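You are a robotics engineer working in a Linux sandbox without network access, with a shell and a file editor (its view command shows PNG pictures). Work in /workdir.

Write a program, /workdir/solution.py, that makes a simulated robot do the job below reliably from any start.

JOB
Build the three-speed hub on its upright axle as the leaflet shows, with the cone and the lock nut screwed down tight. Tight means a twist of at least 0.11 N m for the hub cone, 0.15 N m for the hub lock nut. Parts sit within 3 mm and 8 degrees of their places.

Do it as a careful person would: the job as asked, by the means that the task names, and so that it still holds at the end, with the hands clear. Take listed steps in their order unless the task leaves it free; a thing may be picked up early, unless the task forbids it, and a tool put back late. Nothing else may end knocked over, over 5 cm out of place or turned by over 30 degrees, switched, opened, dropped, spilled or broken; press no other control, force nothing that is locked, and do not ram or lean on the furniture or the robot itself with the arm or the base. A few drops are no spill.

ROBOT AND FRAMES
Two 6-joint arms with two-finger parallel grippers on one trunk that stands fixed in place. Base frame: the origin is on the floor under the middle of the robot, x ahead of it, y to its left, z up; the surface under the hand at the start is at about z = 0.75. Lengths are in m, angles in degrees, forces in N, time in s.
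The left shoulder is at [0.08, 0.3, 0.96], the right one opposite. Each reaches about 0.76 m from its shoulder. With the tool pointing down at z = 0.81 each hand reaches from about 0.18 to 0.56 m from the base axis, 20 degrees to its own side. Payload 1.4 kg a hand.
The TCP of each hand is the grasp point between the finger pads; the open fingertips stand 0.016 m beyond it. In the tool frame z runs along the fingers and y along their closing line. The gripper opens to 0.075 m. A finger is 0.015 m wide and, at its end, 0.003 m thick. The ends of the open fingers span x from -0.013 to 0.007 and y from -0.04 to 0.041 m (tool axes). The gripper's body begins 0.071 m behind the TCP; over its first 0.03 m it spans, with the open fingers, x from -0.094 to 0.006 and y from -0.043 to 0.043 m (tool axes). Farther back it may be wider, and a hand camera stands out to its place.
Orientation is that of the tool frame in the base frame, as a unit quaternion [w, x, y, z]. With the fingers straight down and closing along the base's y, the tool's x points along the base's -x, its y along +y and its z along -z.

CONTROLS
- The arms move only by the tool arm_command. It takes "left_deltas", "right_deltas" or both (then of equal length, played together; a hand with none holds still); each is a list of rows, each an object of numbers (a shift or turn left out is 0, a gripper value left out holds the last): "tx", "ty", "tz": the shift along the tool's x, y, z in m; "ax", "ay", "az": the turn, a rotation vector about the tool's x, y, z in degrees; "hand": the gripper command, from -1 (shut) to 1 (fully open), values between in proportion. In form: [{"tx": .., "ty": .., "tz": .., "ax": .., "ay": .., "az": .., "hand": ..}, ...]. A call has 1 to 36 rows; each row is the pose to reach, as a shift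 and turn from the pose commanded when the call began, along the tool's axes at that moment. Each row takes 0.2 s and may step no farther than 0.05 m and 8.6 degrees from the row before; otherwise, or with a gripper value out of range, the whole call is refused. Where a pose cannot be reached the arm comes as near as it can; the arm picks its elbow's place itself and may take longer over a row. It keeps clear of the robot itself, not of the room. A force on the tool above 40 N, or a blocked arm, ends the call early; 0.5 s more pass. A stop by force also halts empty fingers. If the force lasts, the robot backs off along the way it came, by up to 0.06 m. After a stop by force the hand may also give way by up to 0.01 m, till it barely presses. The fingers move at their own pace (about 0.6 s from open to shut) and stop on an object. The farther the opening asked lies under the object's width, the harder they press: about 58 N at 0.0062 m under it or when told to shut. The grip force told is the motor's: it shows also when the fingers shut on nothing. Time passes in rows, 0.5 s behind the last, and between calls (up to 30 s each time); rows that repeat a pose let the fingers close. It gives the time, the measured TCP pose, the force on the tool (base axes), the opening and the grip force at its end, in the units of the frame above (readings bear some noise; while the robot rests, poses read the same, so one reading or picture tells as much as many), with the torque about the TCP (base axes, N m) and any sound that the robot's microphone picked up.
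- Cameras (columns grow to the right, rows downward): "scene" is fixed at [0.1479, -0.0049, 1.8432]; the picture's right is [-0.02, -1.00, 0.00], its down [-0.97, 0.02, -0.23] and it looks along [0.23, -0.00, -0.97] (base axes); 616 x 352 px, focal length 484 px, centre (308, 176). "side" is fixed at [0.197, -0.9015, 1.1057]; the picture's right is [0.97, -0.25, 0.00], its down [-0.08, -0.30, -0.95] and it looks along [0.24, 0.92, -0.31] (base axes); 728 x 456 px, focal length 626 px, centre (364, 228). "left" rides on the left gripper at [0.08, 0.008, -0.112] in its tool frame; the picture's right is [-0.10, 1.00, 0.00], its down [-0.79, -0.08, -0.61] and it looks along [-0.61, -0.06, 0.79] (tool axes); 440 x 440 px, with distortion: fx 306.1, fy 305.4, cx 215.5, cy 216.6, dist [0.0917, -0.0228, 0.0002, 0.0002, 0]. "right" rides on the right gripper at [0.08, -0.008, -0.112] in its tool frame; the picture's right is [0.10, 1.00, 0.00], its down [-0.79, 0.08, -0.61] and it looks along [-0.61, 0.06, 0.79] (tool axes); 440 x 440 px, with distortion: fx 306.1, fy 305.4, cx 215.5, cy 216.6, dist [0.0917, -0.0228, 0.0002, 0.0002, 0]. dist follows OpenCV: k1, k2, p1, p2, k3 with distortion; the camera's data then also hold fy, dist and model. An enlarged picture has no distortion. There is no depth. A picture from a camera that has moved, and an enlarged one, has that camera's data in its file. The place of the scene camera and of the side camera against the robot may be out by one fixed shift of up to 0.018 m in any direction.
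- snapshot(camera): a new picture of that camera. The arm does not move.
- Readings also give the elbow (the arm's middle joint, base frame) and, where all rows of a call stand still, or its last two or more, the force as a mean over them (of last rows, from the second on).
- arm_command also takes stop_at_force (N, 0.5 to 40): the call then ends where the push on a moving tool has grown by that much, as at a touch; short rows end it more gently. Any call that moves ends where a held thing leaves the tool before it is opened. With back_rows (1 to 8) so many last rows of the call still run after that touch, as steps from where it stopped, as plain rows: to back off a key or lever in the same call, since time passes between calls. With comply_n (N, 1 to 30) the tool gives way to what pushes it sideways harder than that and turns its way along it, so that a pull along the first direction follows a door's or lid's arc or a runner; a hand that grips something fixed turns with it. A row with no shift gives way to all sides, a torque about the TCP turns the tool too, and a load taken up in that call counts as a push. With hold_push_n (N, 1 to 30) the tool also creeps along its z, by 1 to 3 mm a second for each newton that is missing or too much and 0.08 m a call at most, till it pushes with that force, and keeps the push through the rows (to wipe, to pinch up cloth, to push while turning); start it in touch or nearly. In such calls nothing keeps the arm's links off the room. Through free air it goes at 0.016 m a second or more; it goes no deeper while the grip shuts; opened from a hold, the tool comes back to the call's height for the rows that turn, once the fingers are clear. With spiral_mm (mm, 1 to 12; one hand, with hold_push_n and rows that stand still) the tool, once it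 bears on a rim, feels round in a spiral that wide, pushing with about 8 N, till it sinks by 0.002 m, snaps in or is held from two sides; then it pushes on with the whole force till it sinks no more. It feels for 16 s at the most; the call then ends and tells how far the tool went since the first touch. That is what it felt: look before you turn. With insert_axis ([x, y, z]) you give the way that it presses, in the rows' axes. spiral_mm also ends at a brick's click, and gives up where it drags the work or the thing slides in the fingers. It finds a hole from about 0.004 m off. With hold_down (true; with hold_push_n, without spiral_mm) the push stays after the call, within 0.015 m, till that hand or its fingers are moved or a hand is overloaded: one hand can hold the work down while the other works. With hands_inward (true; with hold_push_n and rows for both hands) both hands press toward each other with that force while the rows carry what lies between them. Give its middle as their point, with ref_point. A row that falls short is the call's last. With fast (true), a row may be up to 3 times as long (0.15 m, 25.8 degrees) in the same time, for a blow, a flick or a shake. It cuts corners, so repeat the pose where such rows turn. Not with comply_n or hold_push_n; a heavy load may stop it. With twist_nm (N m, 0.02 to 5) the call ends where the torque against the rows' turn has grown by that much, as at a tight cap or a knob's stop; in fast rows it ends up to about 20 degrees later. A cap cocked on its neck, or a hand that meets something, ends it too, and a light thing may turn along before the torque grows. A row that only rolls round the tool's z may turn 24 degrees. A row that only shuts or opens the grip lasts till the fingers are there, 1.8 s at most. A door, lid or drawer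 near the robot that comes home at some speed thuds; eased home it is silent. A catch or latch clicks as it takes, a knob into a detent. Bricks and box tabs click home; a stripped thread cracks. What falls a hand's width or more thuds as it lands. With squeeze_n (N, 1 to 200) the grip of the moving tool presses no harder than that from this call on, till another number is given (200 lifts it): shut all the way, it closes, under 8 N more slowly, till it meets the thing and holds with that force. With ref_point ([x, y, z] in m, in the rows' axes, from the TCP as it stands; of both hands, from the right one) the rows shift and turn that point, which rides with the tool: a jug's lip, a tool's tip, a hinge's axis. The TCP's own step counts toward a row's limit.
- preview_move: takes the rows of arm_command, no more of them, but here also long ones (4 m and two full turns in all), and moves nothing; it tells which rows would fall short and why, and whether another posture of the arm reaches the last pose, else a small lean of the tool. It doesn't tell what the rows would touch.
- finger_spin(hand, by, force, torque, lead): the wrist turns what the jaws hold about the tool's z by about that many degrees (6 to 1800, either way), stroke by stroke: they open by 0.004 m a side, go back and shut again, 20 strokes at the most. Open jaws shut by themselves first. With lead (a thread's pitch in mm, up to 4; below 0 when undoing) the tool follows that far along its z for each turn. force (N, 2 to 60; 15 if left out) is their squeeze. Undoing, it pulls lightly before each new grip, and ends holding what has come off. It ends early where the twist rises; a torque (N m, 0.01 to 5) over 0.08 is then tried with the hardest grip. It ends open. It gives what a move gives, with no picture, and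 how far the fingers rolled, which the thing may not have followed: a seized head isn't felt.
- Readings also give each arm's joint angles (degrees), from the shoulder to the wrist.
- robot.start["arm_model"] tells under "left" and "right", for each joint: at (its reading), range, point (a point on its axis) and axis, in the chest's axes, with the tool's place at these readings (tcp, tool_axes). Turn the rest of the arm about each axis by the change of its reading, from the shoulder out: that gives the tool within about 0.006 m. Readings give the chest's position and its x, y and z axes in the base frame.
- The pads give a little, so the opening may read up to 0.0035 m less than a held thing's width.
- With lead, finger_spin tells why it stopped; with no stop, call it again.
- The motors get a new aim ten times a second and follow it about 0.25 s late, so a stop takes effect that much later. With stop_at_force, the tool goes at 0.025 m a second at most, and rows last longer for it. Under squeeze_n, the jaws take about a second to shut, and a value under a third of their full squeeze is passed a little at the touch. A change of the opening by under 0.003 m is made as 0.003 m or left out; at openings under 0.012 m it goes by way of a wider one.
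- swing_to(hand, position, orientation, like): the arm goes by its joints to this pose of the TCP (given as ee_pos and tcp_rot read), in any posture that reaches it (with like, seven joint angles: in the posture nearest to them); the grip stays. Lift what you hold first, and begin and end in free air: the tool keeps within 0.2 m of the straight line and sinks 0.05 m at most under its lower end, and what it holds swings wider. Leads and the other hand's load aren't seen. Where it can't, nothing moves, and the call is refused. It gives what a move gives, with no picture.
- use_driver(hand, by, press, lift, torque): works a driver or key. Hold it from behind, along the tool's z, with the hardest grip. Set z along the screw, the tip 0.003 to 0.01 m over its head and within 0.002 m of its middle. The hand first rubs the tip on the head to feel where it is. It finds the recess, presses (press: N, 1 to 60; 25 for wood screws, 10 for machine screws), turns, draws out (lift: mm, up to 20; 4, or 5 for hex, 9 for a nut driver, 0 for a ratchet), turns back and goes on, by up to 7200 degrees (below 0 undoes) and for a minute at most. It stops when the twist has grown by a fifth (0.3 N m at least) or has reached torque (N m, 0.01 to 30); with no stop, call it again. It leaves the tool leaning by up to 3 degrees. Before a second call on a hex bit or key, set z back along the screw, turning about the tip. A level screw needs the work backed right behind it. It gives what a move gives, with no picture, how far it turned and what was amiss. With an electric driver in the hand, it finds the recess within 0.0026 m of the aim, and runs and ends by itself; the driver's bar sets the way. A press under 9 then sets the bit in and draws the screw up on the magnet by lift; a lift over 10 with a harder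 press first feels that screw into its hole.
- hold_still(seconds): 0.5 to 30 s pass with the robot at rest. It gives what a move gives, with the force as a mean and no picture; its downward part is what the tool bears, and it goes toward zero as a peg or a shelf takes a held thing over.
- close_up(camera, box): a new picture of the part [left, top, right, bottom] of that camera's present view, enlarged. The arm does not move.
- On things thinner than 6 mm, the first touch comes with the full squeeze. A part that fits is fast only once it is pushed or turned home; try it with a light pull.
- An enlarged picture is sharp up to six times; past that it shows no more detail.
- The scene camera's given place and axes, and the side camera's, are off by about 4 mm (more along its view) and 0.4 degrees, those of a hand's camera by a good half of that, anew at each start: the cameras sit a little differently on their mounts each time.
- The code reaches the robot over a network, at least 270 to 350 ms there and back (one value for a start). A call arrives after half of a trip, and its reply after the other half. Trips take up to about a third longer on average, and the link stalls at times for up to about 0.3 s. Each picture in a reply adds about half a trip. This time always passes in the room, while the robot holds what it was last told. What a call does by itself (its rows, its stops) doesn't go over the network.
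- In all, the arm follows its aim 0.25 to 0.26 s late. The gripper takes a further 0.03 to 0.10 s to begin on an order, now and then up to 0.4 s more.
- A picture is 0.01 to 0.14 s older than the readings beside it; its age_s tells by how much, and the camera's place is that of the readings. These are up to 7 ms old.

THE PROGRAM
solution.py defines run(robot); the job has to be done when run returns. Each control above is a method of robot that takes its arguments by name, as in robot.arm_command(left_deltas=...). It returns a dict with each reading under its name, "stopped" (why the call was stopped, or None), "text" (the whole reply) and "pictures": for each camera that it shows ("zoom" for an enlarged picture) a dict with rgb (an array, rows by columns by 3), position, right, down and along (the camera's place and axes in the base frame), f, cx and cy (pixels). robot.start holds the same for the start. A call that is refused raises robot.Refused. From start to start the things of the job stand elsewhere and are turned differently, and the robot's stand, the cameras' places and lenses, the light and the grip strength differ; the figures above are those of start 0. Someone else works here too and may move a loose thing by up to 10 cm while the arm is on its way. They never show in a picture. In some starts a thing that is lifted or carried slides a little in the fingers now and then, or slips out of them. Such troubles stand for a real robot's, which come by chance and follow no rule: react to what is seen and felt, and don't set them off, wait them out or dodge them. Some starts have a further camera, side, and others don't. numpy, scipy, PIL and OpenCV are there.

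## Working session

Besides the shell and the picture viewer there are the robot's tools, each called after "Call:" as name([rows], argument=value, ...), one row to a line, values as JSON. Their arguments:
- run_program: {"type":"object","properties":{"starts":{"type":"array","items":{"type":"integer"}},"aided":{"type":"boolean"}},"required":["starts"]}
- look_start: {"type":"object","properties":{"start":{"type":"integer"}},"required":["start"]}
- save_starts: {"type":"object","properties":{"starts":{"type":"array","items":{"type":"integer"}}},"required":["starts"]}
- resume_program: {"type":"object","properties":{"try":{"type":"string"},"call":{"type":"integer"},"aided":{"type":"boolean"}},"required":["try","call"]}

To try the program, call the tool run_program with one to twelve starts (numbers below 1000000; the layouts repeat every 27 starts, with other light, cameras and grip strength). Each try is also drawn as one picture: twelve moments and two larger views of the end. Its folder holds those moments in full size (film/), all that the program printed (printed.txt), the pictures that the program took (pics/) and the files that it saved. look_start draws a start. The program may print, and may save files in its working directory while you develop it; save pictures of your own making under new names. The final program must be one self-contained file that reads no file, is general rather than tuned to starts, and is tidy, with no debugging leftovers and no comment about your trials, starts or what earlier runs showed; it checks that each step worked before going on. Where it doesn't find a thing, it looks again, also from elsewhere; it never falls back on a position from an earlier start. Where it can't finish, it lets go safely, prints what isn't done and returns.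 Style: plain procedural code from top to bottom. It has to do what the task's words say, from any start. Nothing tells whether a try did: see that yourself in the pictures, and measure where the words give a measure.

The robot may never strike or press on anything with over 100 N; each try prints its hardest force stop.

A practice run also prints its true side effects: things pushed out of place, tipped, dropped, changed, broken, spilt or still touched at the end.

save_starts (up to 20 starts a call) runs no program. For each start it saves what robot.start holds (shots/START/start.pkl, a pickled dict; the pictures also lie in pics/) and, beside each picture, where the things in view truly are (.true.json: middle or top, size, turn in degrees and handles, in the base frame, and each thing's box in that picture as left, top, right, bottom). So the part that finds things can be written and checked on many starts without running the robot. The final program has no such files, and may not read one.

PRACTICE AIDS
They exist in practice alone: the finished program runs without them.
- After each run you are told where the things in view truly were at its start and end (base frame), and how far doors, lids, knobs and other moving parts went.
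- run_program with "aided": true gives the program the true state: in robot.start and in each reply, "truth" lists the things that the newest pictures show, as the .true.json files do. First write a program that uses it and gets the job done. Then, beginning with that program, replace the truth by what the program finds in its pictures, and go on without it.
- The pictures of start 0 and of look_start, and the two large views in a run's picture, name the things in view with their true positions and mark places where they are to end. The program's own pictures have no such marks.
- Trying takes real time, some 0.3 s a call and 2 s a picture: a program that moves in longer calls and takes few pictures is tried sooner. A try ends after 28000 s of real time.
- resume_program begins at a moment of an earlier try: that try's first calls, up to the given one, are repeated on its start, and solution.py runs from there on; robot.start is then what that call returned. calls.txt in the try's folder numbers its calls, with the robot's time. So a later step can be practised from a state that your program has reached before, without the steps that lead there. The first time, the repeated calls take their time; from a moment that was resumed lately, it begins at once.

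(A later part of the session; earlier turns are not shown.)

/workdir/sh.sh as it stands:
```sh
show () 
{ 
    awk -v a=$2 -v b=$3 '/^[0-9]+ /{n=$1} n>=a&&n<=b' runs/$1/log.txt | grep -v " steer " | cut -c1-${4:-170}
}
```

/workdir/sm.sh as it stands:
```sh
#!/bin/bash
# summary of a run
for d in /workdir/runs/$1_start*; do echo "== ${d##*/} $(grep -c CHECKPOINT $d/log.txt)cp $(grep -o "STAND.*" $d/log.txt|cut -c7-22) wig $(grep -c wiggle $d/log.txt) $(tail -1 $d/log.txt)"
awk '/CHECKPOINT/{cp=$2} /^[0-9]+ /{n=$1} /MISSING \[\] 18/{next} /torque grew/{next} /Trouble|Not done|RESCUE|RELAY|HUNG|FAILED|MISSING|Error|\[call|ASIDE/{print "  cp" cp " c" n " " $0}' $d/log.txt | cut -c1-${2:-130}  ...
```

Call:
run_program(starts=[116,120,125,128,111,123,130,131,132,133,134,108])

```text
start 116: the program ran to its end; ended at 2207 s after 1358 calls; force stops 0; side effects: none; picture: runs/035_start116/film.png
truly, at the start (base frame, m): large hub ball cage middle [0.398, 0.29, 0.753], turned 15.0 degrees; sprocket driver middle [0.295, 0.244, 0.762], turned 154.0 degrees; brass ball ring middle [0.269, 0.117, 0.756], turned 135.0 degrees; red clutch spring middle [0.514, 0.246, 0.754], turned 58.0 degrees; sliding clutch middle [0.385, -0.106, 0.754], turned -173.0 degrees; planet carrier middle [0.419, 0.024, 0.764], turned -100.0 degrees; toothed gear ring middle [0.292, -0.303, 0.771], turned 115.0 degrees; pawl plate middle [0.448, -0.423, 0.759], turned 180.0 degrees; hub shell middle [0.282, -0.455, 0.792], turned 66.0 degrees; small hub ball cage middle [0.406, -0.478, 0.753], turned -14.0 degrees; green axle spacer middle [0.574, -0.02, 0.754], turned -73.0 degrees; planet gear middle [0.579, 0.075, 0.756], turned 115.0 degrees; planet gear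 middle [0.542, 0.045, 0.756], turned -105.0 degrees; planet gear middle [0.486, 0.135, 0.756], turned 86.0 degrees; blue pawl middle [0.554, 0.171, 0.755], turned -49.0 degrees; blue pawl middle [0.493, -0.27, 0.755], turned -2.0 degrees
truly, at the end (base frame, m): sprocket driver middle [0.445, -0.055, 0.793], turned 81.0 degrees; brass ball ring middle [0.445, -0.055, 0.795], turned 78.0 degrees; red clutch spring middle [0.445, -0.055, 0.81], turned 45.0 degrees; sliding clutch middle [0.445, -0.055, 0.819], turned -123.0 degrees; planet carrier middle [0.445, -0.055, 0.836], turned -30.0 degrees; toothed gear ring middle [0.445, -0.055, 0.822], turned -172.0 degrees; pawl plate middle [0.445, -0.055, 0.851], turned -29.0 degrees; hub shell middle [0.445, -0.055, 0.835], turned 112.0 degrees; small hub ball cage middle [0.445, -0.055, 0.876], turned 28.0 degrees; green axle spacer middle [0.445, -0.055, 0.895], turned -113.0 degrees; planet gear middle [0.452, -0.043, 0.837], turned 19.0 degrees; planet gear middle [0.452, -0.067, 0.837], turned 38.0 degrees; planet gear middle [0.43, -0.055, 0.837], turned 106.0 degrees; blue pawl middle [0.46, -0.058, 0.855], turned -26.0 degrees; blue pawl middle [0.429, -0.052, 0.855], turned 150.0 degrees; hub cone middle [0.445, -0.055, 0.886], turned 52.0 degrees

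start 120: the program ran to its end; ended at 2389 s after 1553 calls; force stops 0; side effects: none; picture: runs/035_start120/film.png
truly, at the start (base frame, m): large hub ball cage middle [0.332, 0.053, 0.753], turned 111.0 degrees; sprocket driver middle [0.294, -0.015, 0.762], turned 5.0 degrees; brass ball ring middle [0.252, 0.181, 0.756], turned 127.0 degrees; red clutch spring middle [0.42, 0.404, 0.754], turned 103.0 degrees; sliding clutch middle [0.264, 0.3, 0.754], turned 85.0 degrees; planet carrier middle [0.434, -0.039, 0.764], turned 91.0 degrees; toothed gear ring middle [0.376, -0.132, 0.771], turned 16.0 degrees; pawl plate middle [0.547, 0.219, 0.759], turned -21.0 degrees; hub shell middle [0.273, -0.255, 0.792], turned 178.0 degrees; small hub ball cage middle [0.376, 0.068, 0.753], turned -172.0 degrees; green axle spacer middle [0.543, 0.151, 0.754], turned 10.0 degrees; planet gear middle [0.331, 0.344, 0.756], turned -42.0 degrees; planet gear middle [0.323, 0.111, 0.756], turned -149.0 degrees; planet gear middle [0.38, 0.129, 0.756], turned 99.0 degrees; blue pawl middle [0.517, -0.08, 0.755], turned 21.0 degrees; blue pawl middle [0.478, -0.361, 0.755], turned -62.0 degrees
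truly, at the end (base frame, m): large hub ball cage middle [0.445, 0.095, 0.782], turned 145.0 degrees; sprocket driver middle [0.445, 0.095, 0.793], turned -31.0 degrees; brass ball ring middle [0.445, 0.095, 0.795], turned -162.0 degrees; red clutch spring middle [0.445, 0.095, 0.81], turned 83.0 degrees; sliding clutch middle [0.445, 0.095, 0.819], turned 17.0 degrees; planet carrier middle [0.445, 0.095, 0.836], turned 168.0 degrees; toothed gear ring middle [0.445, 0.095, 0.822], turned 52.0 degrees; pawl plate middle [0.445, 0.095, 0.851], turned 168.0 degrees; hub shell middle [0.445, 0.095, 0.835], turned 166.0 degrees; small hub ball cage middle [0.445, 0.095, 0.876], turned 172.0 degrees; green axle spacer middle [0.445, 0.095, 0.895], turned 32.0 degrees; planet gear middle [0.458, 0.099, 0.837], turned 120.0 degrees; planet gear middle [0.442, 0.081, 0.837], turned -140.0 degrees; planet gear middle [0.434, 0.104, 0.837], turned 90.0 degrees; blue pawl middle [0.461, 0.097, 0.855], turned -12.0 degrees; blue pawl middle [0.429, 0.093, 0.855], turned 166.0 degrees

start 125: the program ran to its end; ended at 2289 s after 1459 calls; force stops 0; side effects: none; picture: runs/035_start125/film.png
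truly, at the start (base frame, m): large hub ball cage middle [0.357, -0.014, 0.753], turned 100.0 degrees; sprocket driver middle [0.485, 0.12, 0.762], turned 82.0 degrees; brass ball ring middle [0.494, 0.225, 0.756], turned 113.0 degrees; red clutch spring middle [0.394, 0.197, 0.754], turned 53.0 degrees; sliding clutch middle [0.421, 0.263, 0.754], turned -8.0 degrees; planet carrier middle [0.295, 0.071, 0.764], turned -57.0 degrees; toothed gear ring middle [0.42, -0.208, 0.771], turned -92.0 degrees; pawl plate middle [0.338, -0.087, 0.759], turned 66.0 degrees; hub shell middle [0.342, -0.309, 0.792], turned 178.0 degrees; small hub ball cage middle [0.452, -0.318, 0.753], turned 57.0 degrees; green axle spacer middle [0.236, -0.042, 0.754], turned -34.0 degrees; planet gear middle [0.568, -0.124, 0.756], turned 91.0 degrees; planet gear middle [0.384, 0.406, 0.756], turned 42.0 degrees; planet gear middle [0.576, 0.011, 0.756], turned -161.0 degrees; blue pawl middle [0.635, -0.32, 0.755], turned -147.0 degrees; blue pawl middle [0.275, 0.006, 0.755], turned -135.0 degrees
truly, at the end (base frame, m): large hub ball cage middle [0.445, -0.005, 0.782], turned 79.0 degrees; sprocket driver middle [0.445, -0.005, 0.793], turned 89.0 degrees; brass ball ring middle [0.446, -0.005, 0.795], turned 93.0 degrees; red clutch spring middle [0.445, -0.005, 0.81], turned 53.0 degrees; sliding clutch middle [0.445, -0.005, 0.819], turned -19.0 degrees; planet carrier middle [0.445, -0.005, 0.836], turned 14.0 degrees; toothed gear ring middle [0.445, -0.005, 0.822], turned -83.0 degrees; pawl plate middle [0.445, -0.005, 0.851], turned 14.0 degrees; hub shell middle [0.445, -0.005, 0.835], turned -162.0 degrees; small hub ball cage middle [0.445, -0.005, 0.876], turned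 77.0 degrees; green axle spacer middle [0.445, -0.005, 0.895], turned 35.0 degrees; planet gear middle [0.435, -0.015, 0.837], turned 73.0 degrees; blue pawl middle [0.458, 0.003, 0.855], turned 12.0 degrees; blue pawl middle [0.431, -0.015, 0.855], turned -169.0 degrees; hub cone middle [0.445, -0.005, 0.886], turned -84.0 degrees; hub lock nut middle [0.445, -0.005, 0.903], turned 95.0 degrees

start 128: the program ran to its end; ended at 2439 s after 1496 calls; force stops 0; side effects: none; picture: runs/035_start128/film.png
truly, at the start (base frame, m): large hub ball cage middle [0.342, 0.313, 0.753], turned -101.0 degrees; sprocket driver middle [0.302, -0.049, 0.762], turned 14.0 degrees; brass ball ring middle [0.442, 0.249, 0.756], turned 169.0 degrees; red clutch spring middle [0.384, -0.105, 0.754], turned -150.0 degrees; sliding clutch middle [0.391, 0.023, 0.754], turned -26.0 degrees; planet carrier middle [0.573, 0.347, 0.764], turned -72.0 degrees; toothed gear ring middle [0.283, 0.04, 0.771], turned 138.0 degrees; pawl plate middle [0.421, -0.305, 0.759], turned 48.0 degrees; hub shell middle [0.56, -0.386, 0.792], turned 118.0 degrees; small hub ball cage middle [0.463, -0.077, 0.753], turned 20.0 degrees; green axle spacer middle [0.518, -0.121, 0.754], turned 115.0 degrees; planet gear middle [0.392, 0.131, 0.756], turned 48.0 degrees; blue pawl middle [0.432, 0.167, 0.755], turned 76.0 degrees; blue pawl middle [0.467, -0.15, 0.755], turned 148.0 degrees; hub cone middle [0.521, 0.02, 0.755], turned 143.0 degrees; hub lock nut middle [0.363, -0.319, 0.754], turned -149.0 degrees
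truly, at the end (base frame, m): large hub ball cage middle [0.445, -0.005, 0.782], turned -100.0 degrees; sprocket driver middle [0.445, -0.005, 0.793], turned -26.0 degrees; brass ball ring middle [0.445, -0.005, 0.795], turned 143.0 degrees; red clutch spring middle [0.445, -0.005, 0.81], turned -162.0 degrees; sliding clutch middle [0.445, -0.005, 0.819], turned -47.0 degrees; planet carrier middle [0.445, -0.005, 0.836], turned 156.0 degrees; toothed gear ring middle [0.445, -0.005, 0.822], turned 97.0 degrees; pawl plate middle [0.444, -0.005, 0.851], turned 156.0 degrees; hub shell middle [0.445, -0.005, 0.835], turned 157.0 degrees; small hub ball cage middle [0.445, -0.005, 0.876], turned -55.0 degrees; green axle spacer middle [0.445, -0.005, 0.895], turned 109.0 degrees; planet gear middle [0.459, -0.004, 0.837], turned -99.0 degrees; planet gear middle [0.436, 0.007, 0.837], turned 75.0 degrees; planet gear middle [0.438, -0.018, 0.837], turned -175.0 degrees; blue pawl middle [0.428, -0.003, 0.855], turned 154.0 degrees; blue pawl middle [0.46, -0.007, 0.855], turned -21.0 degrees

start 111: the program ran to its end; ended at 2402 s after 1536 calls; force stops 0; side effects: none; picture: runs/035_start111/film.png
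truly, at the start (base frame, m): large hub ball cage middle [0.273, 0.064, 0.753], turned -124.0 degrees; sprocket driver middle [0.434, 0.222, 0.762], turned 80.0 degrees; brass ball ring middle [0.243, 0.17, 0.756], turned 8.0 degrees; red clutch spring middle [0.217, -0.157, 0.754], turned -70.0 degrees; sliding clutch middle [0.469, 0.143, 0.754], turned -139.0 degrees; planet carrier middle [0.342, 0.139, 0.764], turned 25.0 degrees; toothed gear ring middle [0.404, -0.136, 0.771], turned 154.0 degrees; pawl plate middle [0.391, -0.458, 0.759], turned -138.0 degrees; hub shell middle [0.579, -0.448, 0.792], turned 82.0 degrees; small hub ball cage middle [0.398, -0.28, 0.753], turned -48.0 degrees; green axle spacer middle [0.431, -0.206, 0.754], turned 147.0 degrees; planet gear middle [0.529, 0.313, 0.756], turned 124.0 degrees; planet gear middle [0.457, -0.003, 0.756], turned 13.0 degrees; planet gear middle [0.309, -0.127, 0.756], turned 168.0 degrees; blue pawl middle [0.464, -0.09, 0.755], turned 19.0 degrees; blue pawl middle [0.524, -0.2, 0.755], turned 0.0 degrees
truly, at the end (base frame, m): large hub ball cage middle [0.395, -0.055, 0.782], turned 134.0 degrees; sprocket driver middle [0.395, -0.055, 0.793], turned 75.0 degrees; brass ball ring middle [0.395, -0.055, 0.795], turned 83.0 degrees; red clutch spring middle [0.395, -0.055, 0.81], turned -4.0 degrees; sliding clutch middle [0.395, -0.055, 0.819], turned 140.0 degrees; planet carrier middle [0.395, -0.055, 0.836], turned 39.0 degrees; toothed gear ring middle [0.395, -0.055, 0.822], turned 130.0 degrees; pawl plate middle [0.395, -0.055, 0.851], turned 158.0 degrees; hub shell middle [0.395, -0.055, 0.835], turned 109.0 degrees; small hub ball cage middle [0.395, -0.055, 0.876], turned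 -41.0 degrees; green axle spacer middle [0.395, -0.055, 0.895], turned 142.0 degrees; planet gear middle [0.385, -0.045, 0.837], turned 77.0 degrees; planet gear middle [0.409, -0.053, 0.837], turned -117.0 degrees; planet gear middle [0.39, -0.069, 0.837], turned 170.0 degrees; blue pawl middle [0.378, -0.055, 0.855], turned 157.0 degrees; blue pawl middle [0.411, -0.056, 0.855], turned -23.0 degrees

start 123: the program ran to its end; ended at 5416 s after 3342 calls; force stops 0; side effects: none; picture: runs/035_start123/film.png
truly, at the start (base frame, m): large hub ball cage middle [0.401, 0.252, 0.753], turned 78.0 degrees; sprocket driver middle [0.525, 0.262, 0.762], turned -45.0 degrees; brass ball ring middle [0.482, 0.412, 0.756], turned -78.0 degrees; red clutch spring middle [0.557, -0.055, 0.754], turned -97.0 degrees; sliding clutch middle [0.441, 0.189, 0.754], turned 161.0 degrees; planet carrier middle [0.26, 0.028, 0.764], turned -176.0 degrees; toothed gear ring middle [0.435, -0.161, 0.771], turned -44.0 degrees; pawl plate middle [0.417, -0.236, 0.759], turned -72.0 degrees; hub shell middle [0.262, -0.071, 0.792], turned 85.0 degrees; small hub ball cage middle [0.494, 0.141, 0.753], turned 75.0 degrees; green axle spacer middle [0.314, 0.073, 0.754], turned 107.0 degrees; planet gear middle [0.348, -0.089, 0.756], turned 98.0 degrees; planet gear middle [0.294, 0.272, 0.756], turned 112.0 degrees; planet gear middle [0.389, 0.136, 0.756], turned -5.0 degrees; blue pawl middle [0.497, -0.236, 0.755], turned -5.0 degrees; blue pawl middle [0.568, 0.046, 0.755], turned 31.0 degrees
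truly, at the end (base frame, m): large hub ball cage middle [0.445, 0.045, 0.782], turned 73.0 degrees; sprocket driver middle [0.445, 0.045, 0.793], turned -57.0 degrees; brass ball ring middle [0.445, 0.046, 0.795], turned -99.0 degrees; sliding clutch middle [0.445, 0.045, 0.819], turned 177.0 degrees; toothed gear ring middle [0.445, 0.045, 0.822], turned -39.0 degrees; pawl plate middle [0.387, -0.113, 0.759], turned -1.0 degrees; hub shell middle [0.262, -0.071, 0.792], turned 85.0 degrees; small hub ball cage middle [0.494, 0.141, 0.753], turned 75.0 degrees; green axle spacer middle [0.314, 0.073, 0.754], turned 107.0 degrees; planet gear middle [0.431, 0.049, 0.837], turned 3.0 degrees; planet gear middle [0.448, 0.031, 0.837], turned -93.0 degrees; planet gear middle [0.456, 0.054, 0.837], turned 166.0 degrees; blue pawl middle [0.497, -0.236, 0.755], turned -5.0 degrees; blue pawl middle [0.568, 0.046, 0.755], turned 31.0 degrees; hub cone middle [0.659, -0.344, 0.755], turned 129.0 degrees; hub lock nut middle [0.612, -0.26, 0.754], turned -39.0 degrees

start 130: the program ran to its end; ended at 4253 s after 2608 calls; force stops 0; side effects: none; picture: runs/035_start130/film.png
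truly, at the start (base frame, m): large hub ball cage middle [0.43, -0.136, 0.753], turned 38.0 degrees; sprocket driver middle [0.306, 0.203, 0.762], turned 38.0 degrees; brass ball ring middle [0.458, 0.25, 0.756], turned -106.0 degrees; red clutch spring middle [0.375, -0.137, 0.754], turned 144.0 degrees; sliding clutch middle [0.505, -0.057, 0.754], turned 61.0 degrees; planet carrier middle [0.343, 0.364, 0.764], turned -44.0 degrees; toothed gear ring middle [0.54, -0.348, 0.771], turned 29.0 degrees; pawl plate middle [0.395, 0.155, 0.759], turned 165.0 degrees; hub shell middle [0.561, -0.447, 0.792], turned 52.0 degrees; small hub ball cage middle [0.519, -0.199, 0.753], turned -120.0 degrees; green axle spacer middle [0.472, -0.372, 0.754], turned 133.0 degrees; planet gear middle [0.505, -0.106, 0.756], turned 180.0 degrees; planet gear middle [0.241, 0.046, 0.756], turned -52.0 degrees; planet gear middle [0.429, 0.1, 0.756], turned -96.0 degrees; hub cone middle [0.443, -0.256, 0.755], turned 23.0 degrees; hub lock nut middle [0.274, -0.162, 0.754], turned -159.0 degrees
truly, at the end (base frame, m): large hub ball cage middle [0.445, -0.055, 0.782], turned 27.0 degrees; sprocket driver middle [0.445, -0.055, 0.793], turned 66.0 degrees; brass ball ring middle [0.445, -0.055, 0.795], turned -120.0 degrees; sliding clutch middle [0.445, -0.055, 0.819], turned -171.0 degrees; planet carrier middle [0.445, -0.055, 0.836], turned 148.0 degrees; toothed gear ring middle [0.444, -0.055, 0.822], turned 59.0 degrees; pawl plate middle [0.445, -0.055, 0.851], turned 148.0 degrees; hub shell middle [0.561, -0.447, 0.792], turned 52.0 degrees; small hub ball cage middle [0.519, -0.199, 0.753], turned -120.0 degrees; green axle spacer middle [0.472, -0.372, 0.754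], turned 133.0 degrees; planet gear middle [0.438, -0.068, 0.837], turned -157.0 degrees; planet gear middle [0.439, -0.042, 0.837], turned 159.0 degrees; blue pawl middle [0.328, 0.003, 0.755], turned 123.0 degrees; blue pawl middle [0.427, -0.044, 0.855], turned 56.0 degrees; hub cone middle [0.443, -0.256, 0.755], turned 23.0 degrees; hub lock nut middle [0.274, -0.162, 0.754], turned -159.0 degrees

start 131: the program ran to its end; ended at 2344 s after 1460 calls; force stops 0; side effects: none; picture: runs/035_start131/film.png
truly, at the start (base frame, m): large hub ball cage middle [0.622, 0.083, 0.753], turned 122.0 degrees; sprocket driver middle [0.662, 0.405, 0.762], turned 2.0 degrees; brass ball ring middle [0.546, 0.45, 0.756], turned 117.0 degrees; red clutch spring middle [0.548, -0.007, 0.754], turned -47.0 degrees; sliding clutch middle [0.367, 0.234, 0.754], turned 107.0 degrees; planet carrier middle [0.386, 0.305, 0.764], turned -134.0 degrees; toothed gear ring middle [0.454, 0.207, 0.771], turned -76.0 degrees; pawl plate middle [0.399, 0.002, 0.759], turned -141.0 degrees; hub shell middle [0.527, -0.276, 0.792], turned 7.0 degrees; small hub ball cage middle [0.61, -0.077, 0.753], turned -65.0 degrees; green axle spacer middle [0.448, -0.079, 0.754], turned 22.0 degrees; planet gear middle [0.452, 0.304, 0.756], turned -30.0 degrees; planet gear middle [0.451, 0.123, 0.756], turned -116.0 degrees; planet gear middle [0.317, 0.449, 0.756], turned 164.0 degrees; blue pawl middle [0.313, 0.021, 0.755], turned 44.0 degrees; blue pawl middle [0.503, 0.032, 0.755], turned 93.0 degrees
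truly, at the end (base frame, m): large hub ball cage middle [0.495, 0.095, 0.782], turned 136.0 degrees; sprocket driver middle [0.495, 0.095, 0.793], turned -30.0 degrees; brass ball ring middle [0.495, 0.095, 0.795], turned 83.0 degrees; red clutch spring middle [0.495, 0.095, 0.81], turned -29.0 degrees; sliding clutch middle [0.495, 0.095, 0.819], turned 161.0 degrees; planet carrier middle [0.495, 0.095, 0.836], turned -80.0 degrees; toothed gear ring middle [0.494, 0.095, 0.822], turned -82.0 degrees; pawl plate middle [0.495, 0.095, 0.851], turned 159.0 degrees; hub shell middle [0.495, 0.095, 0.835], turned 41.0 degrees; small hub ball cage middle [0.495, 0.095, 0.876], turned -52.0 degrees; green axle spacer middle [0.495, 0.095, 0.895], turned 57.0 degrees; planet gear middle [0.49, 0.081, 0.837], turned 42.0 degrees; planet gear middle [0.509, 0.098, 0.837], turned 82.0 degrees; planet gear middle [0.485, 0.106, 0.837], turned 58.0 degrees; blue pawl middle [0.511, 0.094, 0.855], turned -22.0 degrees; blue pawl middle [0.479, 0.096, 0.855], turned 158.0 degrees

start 132: the program ran to its end; ended at 1343 s after 880 calls; force stops 0; side effects: none; picture: runs/035_start132/film.png
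truly, at the start (base frame, m): large hub ball cage middle [0.511, 0.121, 0.753], turned 101.0 degrees; sprocket driver middle [0.433, 0.319, 0.762], turned -176.0 degrees; brass ball ring middle [0.501, 0.416, 0.756], turned -12.0 degrees; sliding clutch middle [0.295, 0.356, 0.754], turned -32.0 degrees; planet carrier middle [0.428, 0.06, 0.764], turned 156.0 degrees; toothed gear ring middle [0.483, -0.288, 0.771], turned -52.0 degrees; pawl plate middle [0.602, 0.085, 0.759], turned 91.0 degrees; hub shell middle [0.669, -0.277, 0.792], turned 64.0 degrees; small hub ball cage middle [0.354, -0.019, 0.753], turned -115.0 degrees; green axle spacer middle [0.506, -0.057, 0.754], turned -100.0 degrees; planet gear middle [0.367, 0.279, 0.756], turned -80.0 degrees; planet gear middle [0.573, 0.326, 0.756], turned -120.0 degrees; blue pawl middle [0.54, 0.062, 0.755], turned 155.0 degrees; hub cone middle [0.361, -0.138, 0.755], turned 69.0 degrees; stabiliser nut middle [0.095, -0.52, 0.754], turned 180.0 degrees; hub leaflet middle [0.786, 0.069, 0.883], turned -79.0 degrees
truly, at the end (base frame, m): large hub ball cage middle [0.495, 0.045, 0.782], turned 152.0 degrees; sprocket driver middle [0.495, 0.045, 0.793], turned 161.0 degrees; brass ball ring middle [0.495, 0.045, 0.795], turned -52.0 degrees; red clutch spring middle [0.495, 0.045, 0.81], turned 125.0 degrees; sliding clutch middle [0.495, 0.045, 0.819], turned -28.0 degrees; planet carrier middle [0.495, 0.045, 0.836], turned 152.0 degrees; toothed gear ring middle [0.495, 0.045, 0.822], turned -15.0 degrees; pawl plate middle [0.495, 0.045, 0.851], turned 153.0 degrees; hub shell middle [0.669, -0.277, 0.792], turned 64.0 degrees; small hub ball cage middle [0.354, -0.019, 0.753], turned -115.0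 degrees; green axle spacer middle [0.506, -0.057, 0.754], turned -100.0 degrees; planet gear middle [0.487, 0.057, 0.837], turned -133.0 degrees; planet gear middle [0.487, 0.033, 0.837], turned -65.0 degrees; planet gear middle [0.509, 0.045, 0.837], turned 52.0 degrees; blue pawl middle [0.478, 0.047, 0.855], turned 152.0 degrees; hub cone middle [0.361, -0.138, 0.755], turned 69.0 degrees

start 133: the program ran to its end; ended at 2866 s after 1796 calls; force stops 0; side effects: none; picture: runs/035_start133/film.png
truly, at the start (base frame, m): large hub ball cage middle [0.359, -0.037, 0.753], turned -5.0 degrees; sprocket driver middle [0.663, 0.341, 0.762], turned 62.0 degrees; brass ball ring middle [0.464, 0.321, 0.756], turned 3.0 degrees; red clutch spring middle [0.36, 0.224, 0.754], turned 28.0 degrees; sliding clutch middle [0.491, -0.063, 0.754], turned -88.0 degrees; planet carrier middle [0.493, 0.097, 0.764], turned 178.0 degrees; toothed gear ring middle [0.511, -0.173, 0.771], turned 29.0 degrees; pawl plate middle [0.619, -0.008, 0.759], turned 54.0 degrees; hub shell middle [0.504, -0.336, 0.792], turned -54.0 degrees; small hub ball cage middle [0.576, -0.198, 0.753], turned 159.0 degrees; green axle spacer middle [0.487, 0.022, 0.754], turned 75.0 degrees; planet gear middle [0.694, 0.121, 0.756], turned -159.0 degrees; planet gear middle [0.361, 0.052, 0.756], turned -135.0 degrees; planet gear middle [0.388, 0.018, 0.756], turned -67.0 degrees; blue pawl middle [0.391, -0.201, 0.755], turned 90.0 degrees; blue pawl middle [0.397, -0.228, 0.755], turned 106.0 degrees
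truly, at the end (base frame, m): large hub ball cage middle [0.545, -0.005, 0.782], turned 17.0 degrees; sprocket driver middle [0.545, -0.005, 0.793], turned 37.0 degrees; brass ball ring middle [0.545, -0.005, 0.795], turned -78.0 degrees; red clutch spring middle [0.545, -0.005, 0.81], turned 10.0 degrees; sliding clutch middle [0.545, -0.005, 0.819], turned -138.0 degrees; planet carrier middle [0.545, -0.005, 0.836], turned 74.0 degrees; toothed gear ring middle [0.545, -0.005, 0.822], turned 50.0 degrees; pawl plate middle [0.545, -0.005, 0.851], turned -164.0 degrees; hub shell middle [0.545, -0.005, 0.835], turned -13.0 degrees; small hub ball cage middle [0.545, -0.005, 0.876], turned 170.0 degrees; green axle spacer middle [0.545, -0.006, 0.895], turned 63.0 degrees; planet gear middle [0.548, -0.019, 0.837], turned -46.0 degrees; planet gear middle [0.555, 0.005, 0.837], turned 130.0 degrees; planet gear middle [0.532, -0.001, 0.837], turned -136.0 degrees; blue pawl middle [0.532, -0.014, 0.855], turned -166.0 degrees; blue pawl middle [0.558, 0.005, 0.855], turned 17.0 degrees

start 134: the program ran to its end; ended at 2541 s after 1556 calls; force stops 0; side effects: none; picture: runs/035_start134/film.png
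truly, at the start (base frame, m): large hub ball cage middle [0.317, 0.11, 0.753], turned 28.0 degrees; sprocket driver middle [0.564, 0.336, 0.762], turned 45.0 degrees; brass ball ring middle [0.373, 0.208, 0.756], turned -10.0 degrees; red clutch spring middle [0.538, 0.121, 0.754], turned -157.0 degrees; sliding clutch middle [0.53, -0.082, 0.754], turned 31.0 degrees; toothed gear ring middle [0.347, -0.183, 0.771], turned -138.0 degrees; pawl plate middle [0.44, 0.086, 0.759], turned 128.0 degrees; hub shell middle [0.552, -0.397, 0.792], turned -34.0 degrees; small hub ball cage middle [0.529, -0.169, 0.753], turned 120.0 degrees; green axle spacer middle [0.731, -0.271, 0.754], turned -27.0 degrees; planet gear middle [0.601, -0.14, 0.756], turned 31.0 degrees; planet gear middle [0.355, 0.268, 0.756], turned -51.0 degrees; planet gear middle [0.5, 0.071, 0.756], turned -22.0 degrees; blue pawl middle [0.428, -0.209, 0.755], turned 17.0 degrees; hub cone middle [0.531, -0.283, 0.755], turned 113.0 degrees; hub lock nut middle [0.428, -0.365, 0.754], turned 109.0 degrees
truly, at the end (base frame, m): large hub ball cage middle [0.495, -0.005, 0.782], turned 51.0 degrees; sprocket driver middle [0.495, -0.005, 0.793], turned 14.0 degrees; brass ball ring middle [0.495, -0.005, 0.795], turned -14.0 degrees; red clutch spring middle [0.495, -0.005, 0.81], turned -154.0 degrees; planet carrier middle [0.495, -0.005, 0.836], turned 86.0 degrees; toothed gear ring middle [0.495, -0.005, 0.822], turned -133.0 degrees; pawl plate middle [0.494, -0.005, 0.851], turned -33.0 degrees; hub shell middle [0.495, -0.005, 0.835], turned 2.0 degrees; small hub ball cage middle [0.495, -0.005, 0.876], turned 126.0 degrees; green axle spacer middle [0.494, -0.005, 0.895], turned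 36.0 degrees; planet gear middle [0.48, -0.004, 0.837], turned 11.0 degrees; planet gear middle [0.502, 0.007, 0.837], turned -152.0 degrees; planet gear middle [0.501, -0.018, 0.837], turned 179.0 degrees; blue pawl middle [0.51, -0.009, 0.855], turned -32.0 degrees; blue pawl middle [0.479, -0.001, 0.855], turned 147.0 degrees; hub cone middle [0.495, -0.005, 0.886], turned 134.0 degrees

start 108: the program ran to its end; ended at 2315 s after 1472 calls; force stops 0; side effects: none; picture: runs/035_start108/film.png
truly, at the start (base frame, m): large hub ball cage middle [0.436, -0.236, 0.753], turned 66.0 degrees; sprocket driver middle [0.301, 0.285, 0.762], turned -131.0 degrees; brass ball ring middle [0.556, 0.297, 0.756], turned 57.0 degrees; red clutch spring middle [0.268, 0.03, 0.754], turned 122.0 degrees; sliding clutch middle [0.412, 0.287, 0.754], turned 44.0 degrees; planet carrier middle [0.233, -0.069, 0.764], turned 62.0 degrees; toothed gear ring middle [0.235, -0.295, 0.771], turned -39.0 degrees; pawl plate middle [0.338, -0.043, 0.759], turned -170.0 degrees; hub shell middle [0.467, -0.361, 0.792], turned -130.0 degrees; small hub ball cage middle [0.38, -0.239, 0.753], turned 103.0 degrees; green axle spacer middle [0.386, -0.397, 0.754], turned 79.0 degrees; planet gear middle [0.323, 0.028, 0.756], turned 55.0 degrees; planet gear middle [0.461, -0.018, 0.756], turned 50.0 degrees; planet gear middle [0.501, 0.117, 0.756], turned 83.0 degrees; blue pawl middle [0.289, -0.393, 0.755], turned 96.0 degrees; blue pawl middle [0.289, -0.09, 0.755], turned 168.0 degrees
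truly, at the end (base frame, m): large hub ball cage middle [0.395, -0.055, 0.782], turned 41.0 degrees; sprocket driver middle [0.395, -0.055, 0.793], turned 158.0 degrees; brass ball ring middle [0.395, -0.055, 0.795], turned 63.0 degrees; red clutch spring middle [0.395, -0.055, 0.81], turned -173.0 degrees; sliding clutch middle [0.395, -0.055, 0.819], turned 33.0 degrees; planet carrier middle [0.395, -0.055, 0.836], turned 86.0 degrees; toothed gear ring middle [0.395, -0.055, 0.822], turned -133.0 degrees; pawl plate middle [0.394, -0.055, 0.851], turned -33.0 degrees; hub shell middle [0.395, -0.055, 0.835], turned -113.0 degrees; small hub ball cage middle [0.395, -0.055, 0.876], turned 98.0 degrees; green axle spacer middle [0.395, -0.055, 0.895], turned 111.0 degrees; planet gear middle [0.381, -0.054, 0.837], turned -10.0 degrees; planet gear middle [0.401, -0.068, 0.837], turned -141.0 degrees; planet gear middle [0.403, -0.043, 0.837], turned -19.0 degrees; blue pawl middle [0.41, -0.059, 0.855], turned -30.0 degrees; blue pawl middle [0.379, -0.051, 0.855], turned 146.0 degrees
```

```bash
cd /workdir; ./sm.sh 035 140 14
```

```text
== 035_start108 19cp [393.12 -52.57] wig 7 calls 1472 wall 2542 in calls 2209 cpu 187
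  cp12 c924 924 1301 RELAY blue pawl right 20 180 4.0 [383.68 91.11] inf
== 035_start111 19cp [388.07 -61.5] wig 1 calls 1536 wall 2492 in calls 2146 cpu 196
  cp0 c109 Trouble: the large ball cage is not where it lay.
  cp3 c372 372 484 RELAY red spring right -10 30 4.0 [400. 58.5] inf
  cp11 c838 838 1174 RELAY blue pawl right 20 270 4.0 [423.68 74.82] inf
  cp11 c891 Trouble: the left arm has no clear way.
  cp12 c968 968 1370 RELAY blue pawl right 0 270 4.0 [423.68 82.17] inf
== 035_start116 19cp [446.76 -53.67] wig 5 calls 1358 wall 2393 in calls 2073 cpu 173
  cp3 c267 Trouble: the red spring is not where it lay.
  cp11 c718 718 1056 RELAY blue pawl left 20 270 4.0 [314.98 4.99] inf
  cp12 c800 800 1180 RELAY blue pawl right 20 270 4.0 [325.02 4.99] inf
== 035_start120 19cp [449.34 87.41] wig 17 calls 1553 wall 2580 in calls 2233 cpu 196
  cp11 c775 775 1086 RELAY blue pawl right 20 270 4.0 [365.02 -33.93] inf
  cp11 c816 816 1132 RELAY blue pawl left 20 180 4.0 [345.02 -33.93] inf
  cp12 c892 892 1245 RELAY blue pawl right 20 270 4.0 [365.02 -31.24] inf
  cp13 c1010    [call 1012 arm_command] stopped=stopped in row 21 (right hand): the held thing left the tool; the commanded pose is now the 
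  cp13 c1010 Trouble: the hub shell slipped out of the fingers.
  cp15 c1160    [call 1161 arm_command] stopped=stopped in row 4 (right hand): the held thing left the tool; the commanded pose is now the m
  cp15 c1160 Trouble: the hub cone slipped out of the fingers.
== 035_start123 11cp [448.09 35.4] wig 258 calls 3342 wall 10500 in calls 9955 cpu 417
  cp10 c882 Trouble: the pawl plate does not go on.
  cp10 c1066 Trouble: the pawl plate does not sit right in the fingers.
  cp10 c1113    [call 1115 arm_command] stopped=stopped in row 1 (left hand): the held thing left the tool; the commanded pose is now the me
  cp10 c1113 Trouble: the pawl plate slipped out of the fingers.
  cp10 c1314 Trouble: the pawl plate does not sit right in the fingers.
  cp10 c1506 Trouble: the pawl plate can't be lined up.
  cp10 c1688 Trouble: the pawl plate does not go on.
     x8
  cp10 c3337 Not done: pawl plate, blue pawl, blue pawl, hub shell, small ball cage, hub cone, green spacer, lock nut.
== 035_start125 19cp [437.08 -4.07] wig 6 calls 1459 wall 2621 in calls 2292 cpu 185
  cp12 c862 862 1244 RELAY blue pawl right 0 90 4.0 [316.32 -0.39] inf
== 035_start128 19cp [444.85 -16.57] wig 1 calls 1496 wall 2612 in calls 2268 cpu 198
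  cp3 c328 Trouble: the red spring is not where it lay.
  cp15 c1094 1094 1645 RELAY hub cone left 50 260 4.0 [320. 3.43] 7.01
  cp17 c1462    [call 1463 arm_command] stopped=stopped in row 4 (right hand): the held thing left the tool; the commanded pose is now the m
== 035_start130 12cp [440.52 -59.03] wig 204 calls 2608 wall 8662 in calls 8227 cpu 296
  cp0 c106 106 161 RESCUE sliding clutch right 10 270 4.0 0
  cp0 c116 Trouble: the right arm has no clear way.
  cp0 c140 Trouble: the large ball cage is not where it lay.
  cp11 c869 869 1324 HUNG blue pawl 2.11
  cp11 c887 Trouble: the fingers missed the blue pawl.
  cp11 c903 Trouble: the blue pawl is not on the hub.
  cp11 c966 966 1476 RELAY blue pawl left 20 180 4.0 [343.68 37.29] inf
  cp11 c1131 Trouble: the blue pawl does not go on.
     x9
  cp11 c2605 Not done: blue pawl, blue pawl, hub shell, small ball cage, hub cone, green spacer, lock nut.
== 035_start131 19cp [483.61 95.51] wig 8 calls 1460 wall 2539 in calls 2198 cpu 196
  cp10 c720 Trouble: the pawl plate is not where it lay.
  cp12 c841 841 1234 RELAY blue pawl right 40 270 2.5 [385.02 -5.84] inf
== 035_start132 13cp [492.79 47.72] wig 5 calls 880 wall 1571 in calls 1233 cpu 179
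  cp0 c105 105 155 RESCUE blue pawl left -10 180 4.0 5.4
  cp0 c123 Trouble: the fingers can't get round the blue pawl.
  cp9 c685 Trouble: the gear ring is not where it lay.
  cp12 c876 Trouble: no hand can take the blue pawl.
     x13
  cp12 c876 Not done: blue pawl, hub shell, small ball cage, hub cone, green spacer, lock nut.
== 035_start133 19cp [546.33 -15.68] wig 20 calls 1796 wall 3004 in calls 2634 cpu 231
  cp0 c118 118 176 RESCUE pawl plate right 45 0 4.0 0
  cp0 c121 Trouble: the pawl plate is not where it lay.
  cp2 c379 Trouble: the brass ball ring does not sit right in the fingers.
  cp10 c916 916 1382 RELAY pawl plate left 50 280 4.0 [380. 4.32] 8.42
  cp17 c1726    [call 1727 arm_command] stopped=stopped in row 2 (right hand): the held thing left the tool; the commanded pose is now the m
== 035_start134 19cp [491.62 1.08] wig 5 calls 1556 wall 2546 in calls 2203 cpu 197
  cp4 c404 404 596 RELAY sliding clutch right 10 0 4.0 [340. 21.08] inf
  cp4 c404 Trouble: the right arm has no clear way.
  cp4 c409 409 610 RELAY sliding clutch right 10 0 4.0 [360. 1.08] inf
  cp4 c423 Trouble: the right arm has no clear way.
  cp5 c509 Trouble: the planet carrier is not where it lay.
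  cp12 c929 929 1382 RELAY blue pawl right 20 270 4.0 [385.02 -0.26] inf
  cp16 c1286 1286 2002 RELAY green spacer right 50 0 4.0 [360. 1.08] 6.53
```

```bash
cd /workdir; . ./sh.sh; show 035_start123 690 790 200 | grep -v "preview\|identify" | head -60; grep -n "GATES\|SEATS =" -A6 src/h_plan.py | head -30
```

```text
691 1015 adrift right False [-0.39 -1.23 -6.28 -0.26 0.21 -0.08]
695 1020 anchor right stand 0.81 [0.44 -0.58 -0.29 -0.11 0.1 -0.11]
696 1020 hub gear ring [0.73 -0.07 50.02 0.68 0.94] [-1.16 -0.84 0.07] [0.68 0.81]
697 1020 hub gear ring [1.07 -0.43 49.87 0.52 0.94] [-0.21 -0.1 0.04] [0.67 0.78]
CHECKPOINT 10 call 697 t 1019.7
697 1020 WAY pawl plate right 30 60 4.0 40.83 2.44
698 1020 hub planet carrier [-0.24 -0.26 71.75 1.39 106.12] [-0.81 -1.1 -0.12] [0.31 0.8]
701 1028 look right pawl plate 0.72 [1.03 -0.01 0.84 -0.19 -0.25 -0.31]
705 1034 look right pawl plate 0.69 [-0.23 1.01 -0.39 -0.24 -0.33 0.19]
706 1036 width 40.1 50.1
708 1038 hand right pawl plate 0.66 [-0.17 0.13 0.96 -0.46 -0.48 -0.3]
708 1038 adrift right False [-4.67 -1.35 -5.17 -0.21 0.93 0.04]
711 1046 hand right pawl plate 0.63 [0.11 0.15 -0.13 -0.13 0.14 0.02]
713 1046 measure [-0. -0. 0. -0.1 0. 0. 0.7 0.2 -0.2 -0.9 -1.2 -0.2] [0.65 0.71 0.74 0.69]
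713 1046 line up [-0.2 1.89 -12.34 0.51 -0.49 0.38]
717 1053 measure [-0. -0. 0. 0. 0. 0. -0.8 1.9 -0.1 -0.9 -1.2 0.1] [0.64 0.75 0.76 0.79]
717 1053 line up [2.1 -2.36 0.9 0.2 -0.31 0.11]
721 1059 measure [0. 0. -0. -0. 0. -0. -0.7 2. -0. -1. -1.1 0.1] [0.65 0.73 0.75 0.78]
721 1059 line up [0.23 -0.23 -1.16 0.24 -0.37 0.17]
726 1066 lower 155.9 [-0.1 -0.2 161.3 0.9] [-0.2 0.2 159. -1.6] [0.9 1. 158.8 -0.4] [1.5 1.4 158. 0.] [1.5 0.8 155.7 1.7]
729 1070 lower 106 [0.1 0. 119.9 0.7] [-0.2 -0.3 107.5 1.] [-0.7 -0.3 103.4 0.7]
731 1070 measure [-0.1 -0.1 0.1 0.1 -0.1 0.1 0.5 2.4 -0.3 -0. -0.4 -0.2 0.2 0.3 0.4 -0. 0.1 4.5] [0.62 0.6 0.24 0.66 0. 0.26]
731 1070 line up [-1.36 -1.33 -1.02 -0.18 0.13 4.59]
736 1079 measure [-0. -0.1 0.1 0.1 -0.2 -0.1 0.2 3. -1.2 -0.2 -0.2 -0.5 -0.2 0.3 -0.1 -0. -0. -1.5] [0.62 0.57 0.2 0.67 0. 0.32]
736 1079 line up [-0.34 -0.62 0.83 -0.08 0.11 -1.43]
742 1090 measure [-0. 0.1 -0.1 -0.1 0.2 0.1 0.3 2.8 -0.9 -0.4 -0.3 -0.5 0.2 -0. -0.2 0.1 0. 2.2] [0.62 0.6 0.27 0.64 0. 0.37]
742 1090 line up [-0.08 -0.4 -0.59 0.01 -0.11 2.18]
748 1101 measure [0. -0. 0. 0.1 -0.1 -0.1 0.2 3.1 -1.4 -0.3 -0.1 -0.5 0.2 -0.1 0. 0. 0. 0.5] [0.62 0.57 0.21 0.64 0. 0.35]
748 1101 line up [-0.05 -0.29 -0.11 -0.04 0.03 0.43]
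755 1110 lower 95.31 [-0.7 -0.1 98.6 0.7] [0.4 0.4 98.1 0.7] [1.5 1.1 97.8 1.4] [2.4 1.8 97.6 2.4] [2.3 2.1 97.7 3.7] [2.3 2.3 97.4 5.3] [2.3 2.5 97.3 5.8]
756 1113 wiggle 1 [1.78 2.69] 97.74 [1.0, 1.2, 4.9]
757 1116 wiggle 2 [2.07 2.05] 97.81 [1.5, 0.5, 3.3]
758 1119 wiggle 3 [2.17 0.55] 98.32 [6.5, 5.8, 4.3]
759 1122 wiggle 4 [0.3 1.6] 98.2 [1.4, 0.3, 1.8]
761 1124 hand right pawl plate 0.62 [-0.08 -0.05 -0.01 -0.4 0.43 0.13]
763 1124 measure [0. 0. 0. 0. -0. 0. 1. 3.1 -1.1 -0. -0. -0.3 0.5 -0.3 0.2 0. 0.1 5.] [0.61 0.61 0.26 0.65 0. 0.22]
763 1124 line up [3.56 0.56 -0.87 -1.07 0.31 4.75]
769 1136 measure [0. 0. 0. 0.1 -0.2 -0.1 0.6 3.4 -0.8 -0. 0.4 -0.3 0.1 -0.1 0.6 -0. 0.1 2.1] [0.64 0.56 0.23 0.66 0. 0.46]
769 1136 line up [-0.51 -0.1 -1.66 0.22 0.12 2.5]
775 1146 measure [-0.1 -0.1 0.1 -0. 0. 0. 0.6 3. -0.8 -0.1 0.1 -0.1 -0.1 -0.2 -0.2 0. -0. 1.8] [0.65 0.64 0.32 0.62 0. 0.4]
775 1146 line up [-0.19 0.42 1.22 0.02 0.05 1.86]
778 1150 measure [0. 0.1 -0. 0. -0. 0. 0.2 3.6 -0.7 -0.2 0.1 -0.2 0. 0.1 0.3 -0.1 0. 3.] [0.64 0.65 0.22 0.54 0. 0.36]
778 1150 line up [0.51 0.15 -0.82 0.06 0.08 2.87]
781 1154 measure [0. 0.1 -0. 0.1 -0. -0. -0. 3. -0.6 -0.2 -0.1 -0.3 -0.1 0. 0.1 -0.1 0.1 0.6] [0.64 0.62 0.29 0.53 0. 0.42]
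781 1154 line up [0.53 0.24 -0.67 -0.06 0.25 0.65]
786 1161 lower 94.87 [0.2 -0.5 99.2 0.4] [0.7 1.7 98.6 0.2] [2.1 1.6 98.9 2.9] [2.2 1.8 99. 3.8] [2. 1.9 98.6 5.4]
787 1164 wiggle 1 [1.36 2.95] 98.87 [2.4, 0.6, 3.7]
788 1167 wiggle 2 [1.45 0.83] 99.59 [8.4, 7.3, 3.3]
789 1170 wiggle 3 [0.48 -0.27] 98.83 [2.5, 0.8, 2.9]
790 1173 wiggle 4 [-0.97 0.93] 99.19 [6.6, 4.3, 4.6]
13:GATES = {LARGE_CAGE.name: (TIP, SUN), DRIVER.name: (TIP, SUN), BALL_RING.name: ((AXLE_TIP, 4), (54.4, 0.45)), SPRING.name: (TIP, SUN),
14-         CLUTCH.name: (TIP, SUN), CARRIER.name: (TIP, SUN), PLANET.name: ((99, 0.5),), GEAR_RING.name: ((AXLE_TIP, 4), (92, 0.7)),
15-         PLATE.name: (TIP, (99, 0.5)), PAWL.name: ((109, 0.5),), SHELL.name: ((AXLE_TIP, 4), (109, 1.5), (92, 0.7)),
16-         SMALL_CAGE.name: ((AXLE_TIP, 0.7),), CONE.name: ((AXLE_TIP, 0.6),), SPACER.name: ((AXLE_TIP, 0.7),), NUT.name: ((AXLE_TIP, 0.6),)}
17:SEATS = {LARGE_CAGE.name: 28.3, DRIVER.name: 29.6, BALL_RING.name: 38.4, SPRING.name: 54.7, CLUTCH.name: 63.4, CARRIER.name: 72,
18-         PLANET.name: 79.7, GEAR_RING.name: 49.4, PLATE.name: 91.8, PAWL.name: 99.7, SHELL.name: 42.5, SMALL_CAGE.name: 121.7,
19-         CONE.name: 130, SPACER.name: 140.2, NUT.name: 148.2}
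20-# Parts that fit closely round another part.
21-GUIDES = {BALL_RING.name: DRIVER, SHELL.name: GEAR_RING}
22-# The twists in N m at which screwing stops: well above tight, well below what harms the thread.
23-TWISTS = {CONE.name: 0.2, NUT.name: 0.26}
--
126:    watcher, gates = other_arm(job, arm), GATES[kind.name]
127-    points, solids = off_hub(job, obstacles(job, arm, None, watcher.post)), gripper_solids(kind.width + 2 * FINGER_GAP)
128-    natural, found = bearing(arm, job.stand[:3, 3]), []
129-    for yaw in natural + np.arange(-50, 51, 10):
130-        poses = [over_seat(job, kind, yaw, 90, z) @ hold_of(kind, 90, pitch) for z in (gates[0][0] + 14, max(gates[-1][0] - 5, SEATS[kind.name]))]
131-        if all(reaches(arm, T) for T in poses) and min(clearance(job, T, solids, points) for T in poses) > 3:
132-            found.append((abs(abs(yaw - yaw_of(watcher.post)) - 55) / 20 + abs(yaw - natural) / 40 + stretch(arm, poses[0]) / 7, yaw))
```

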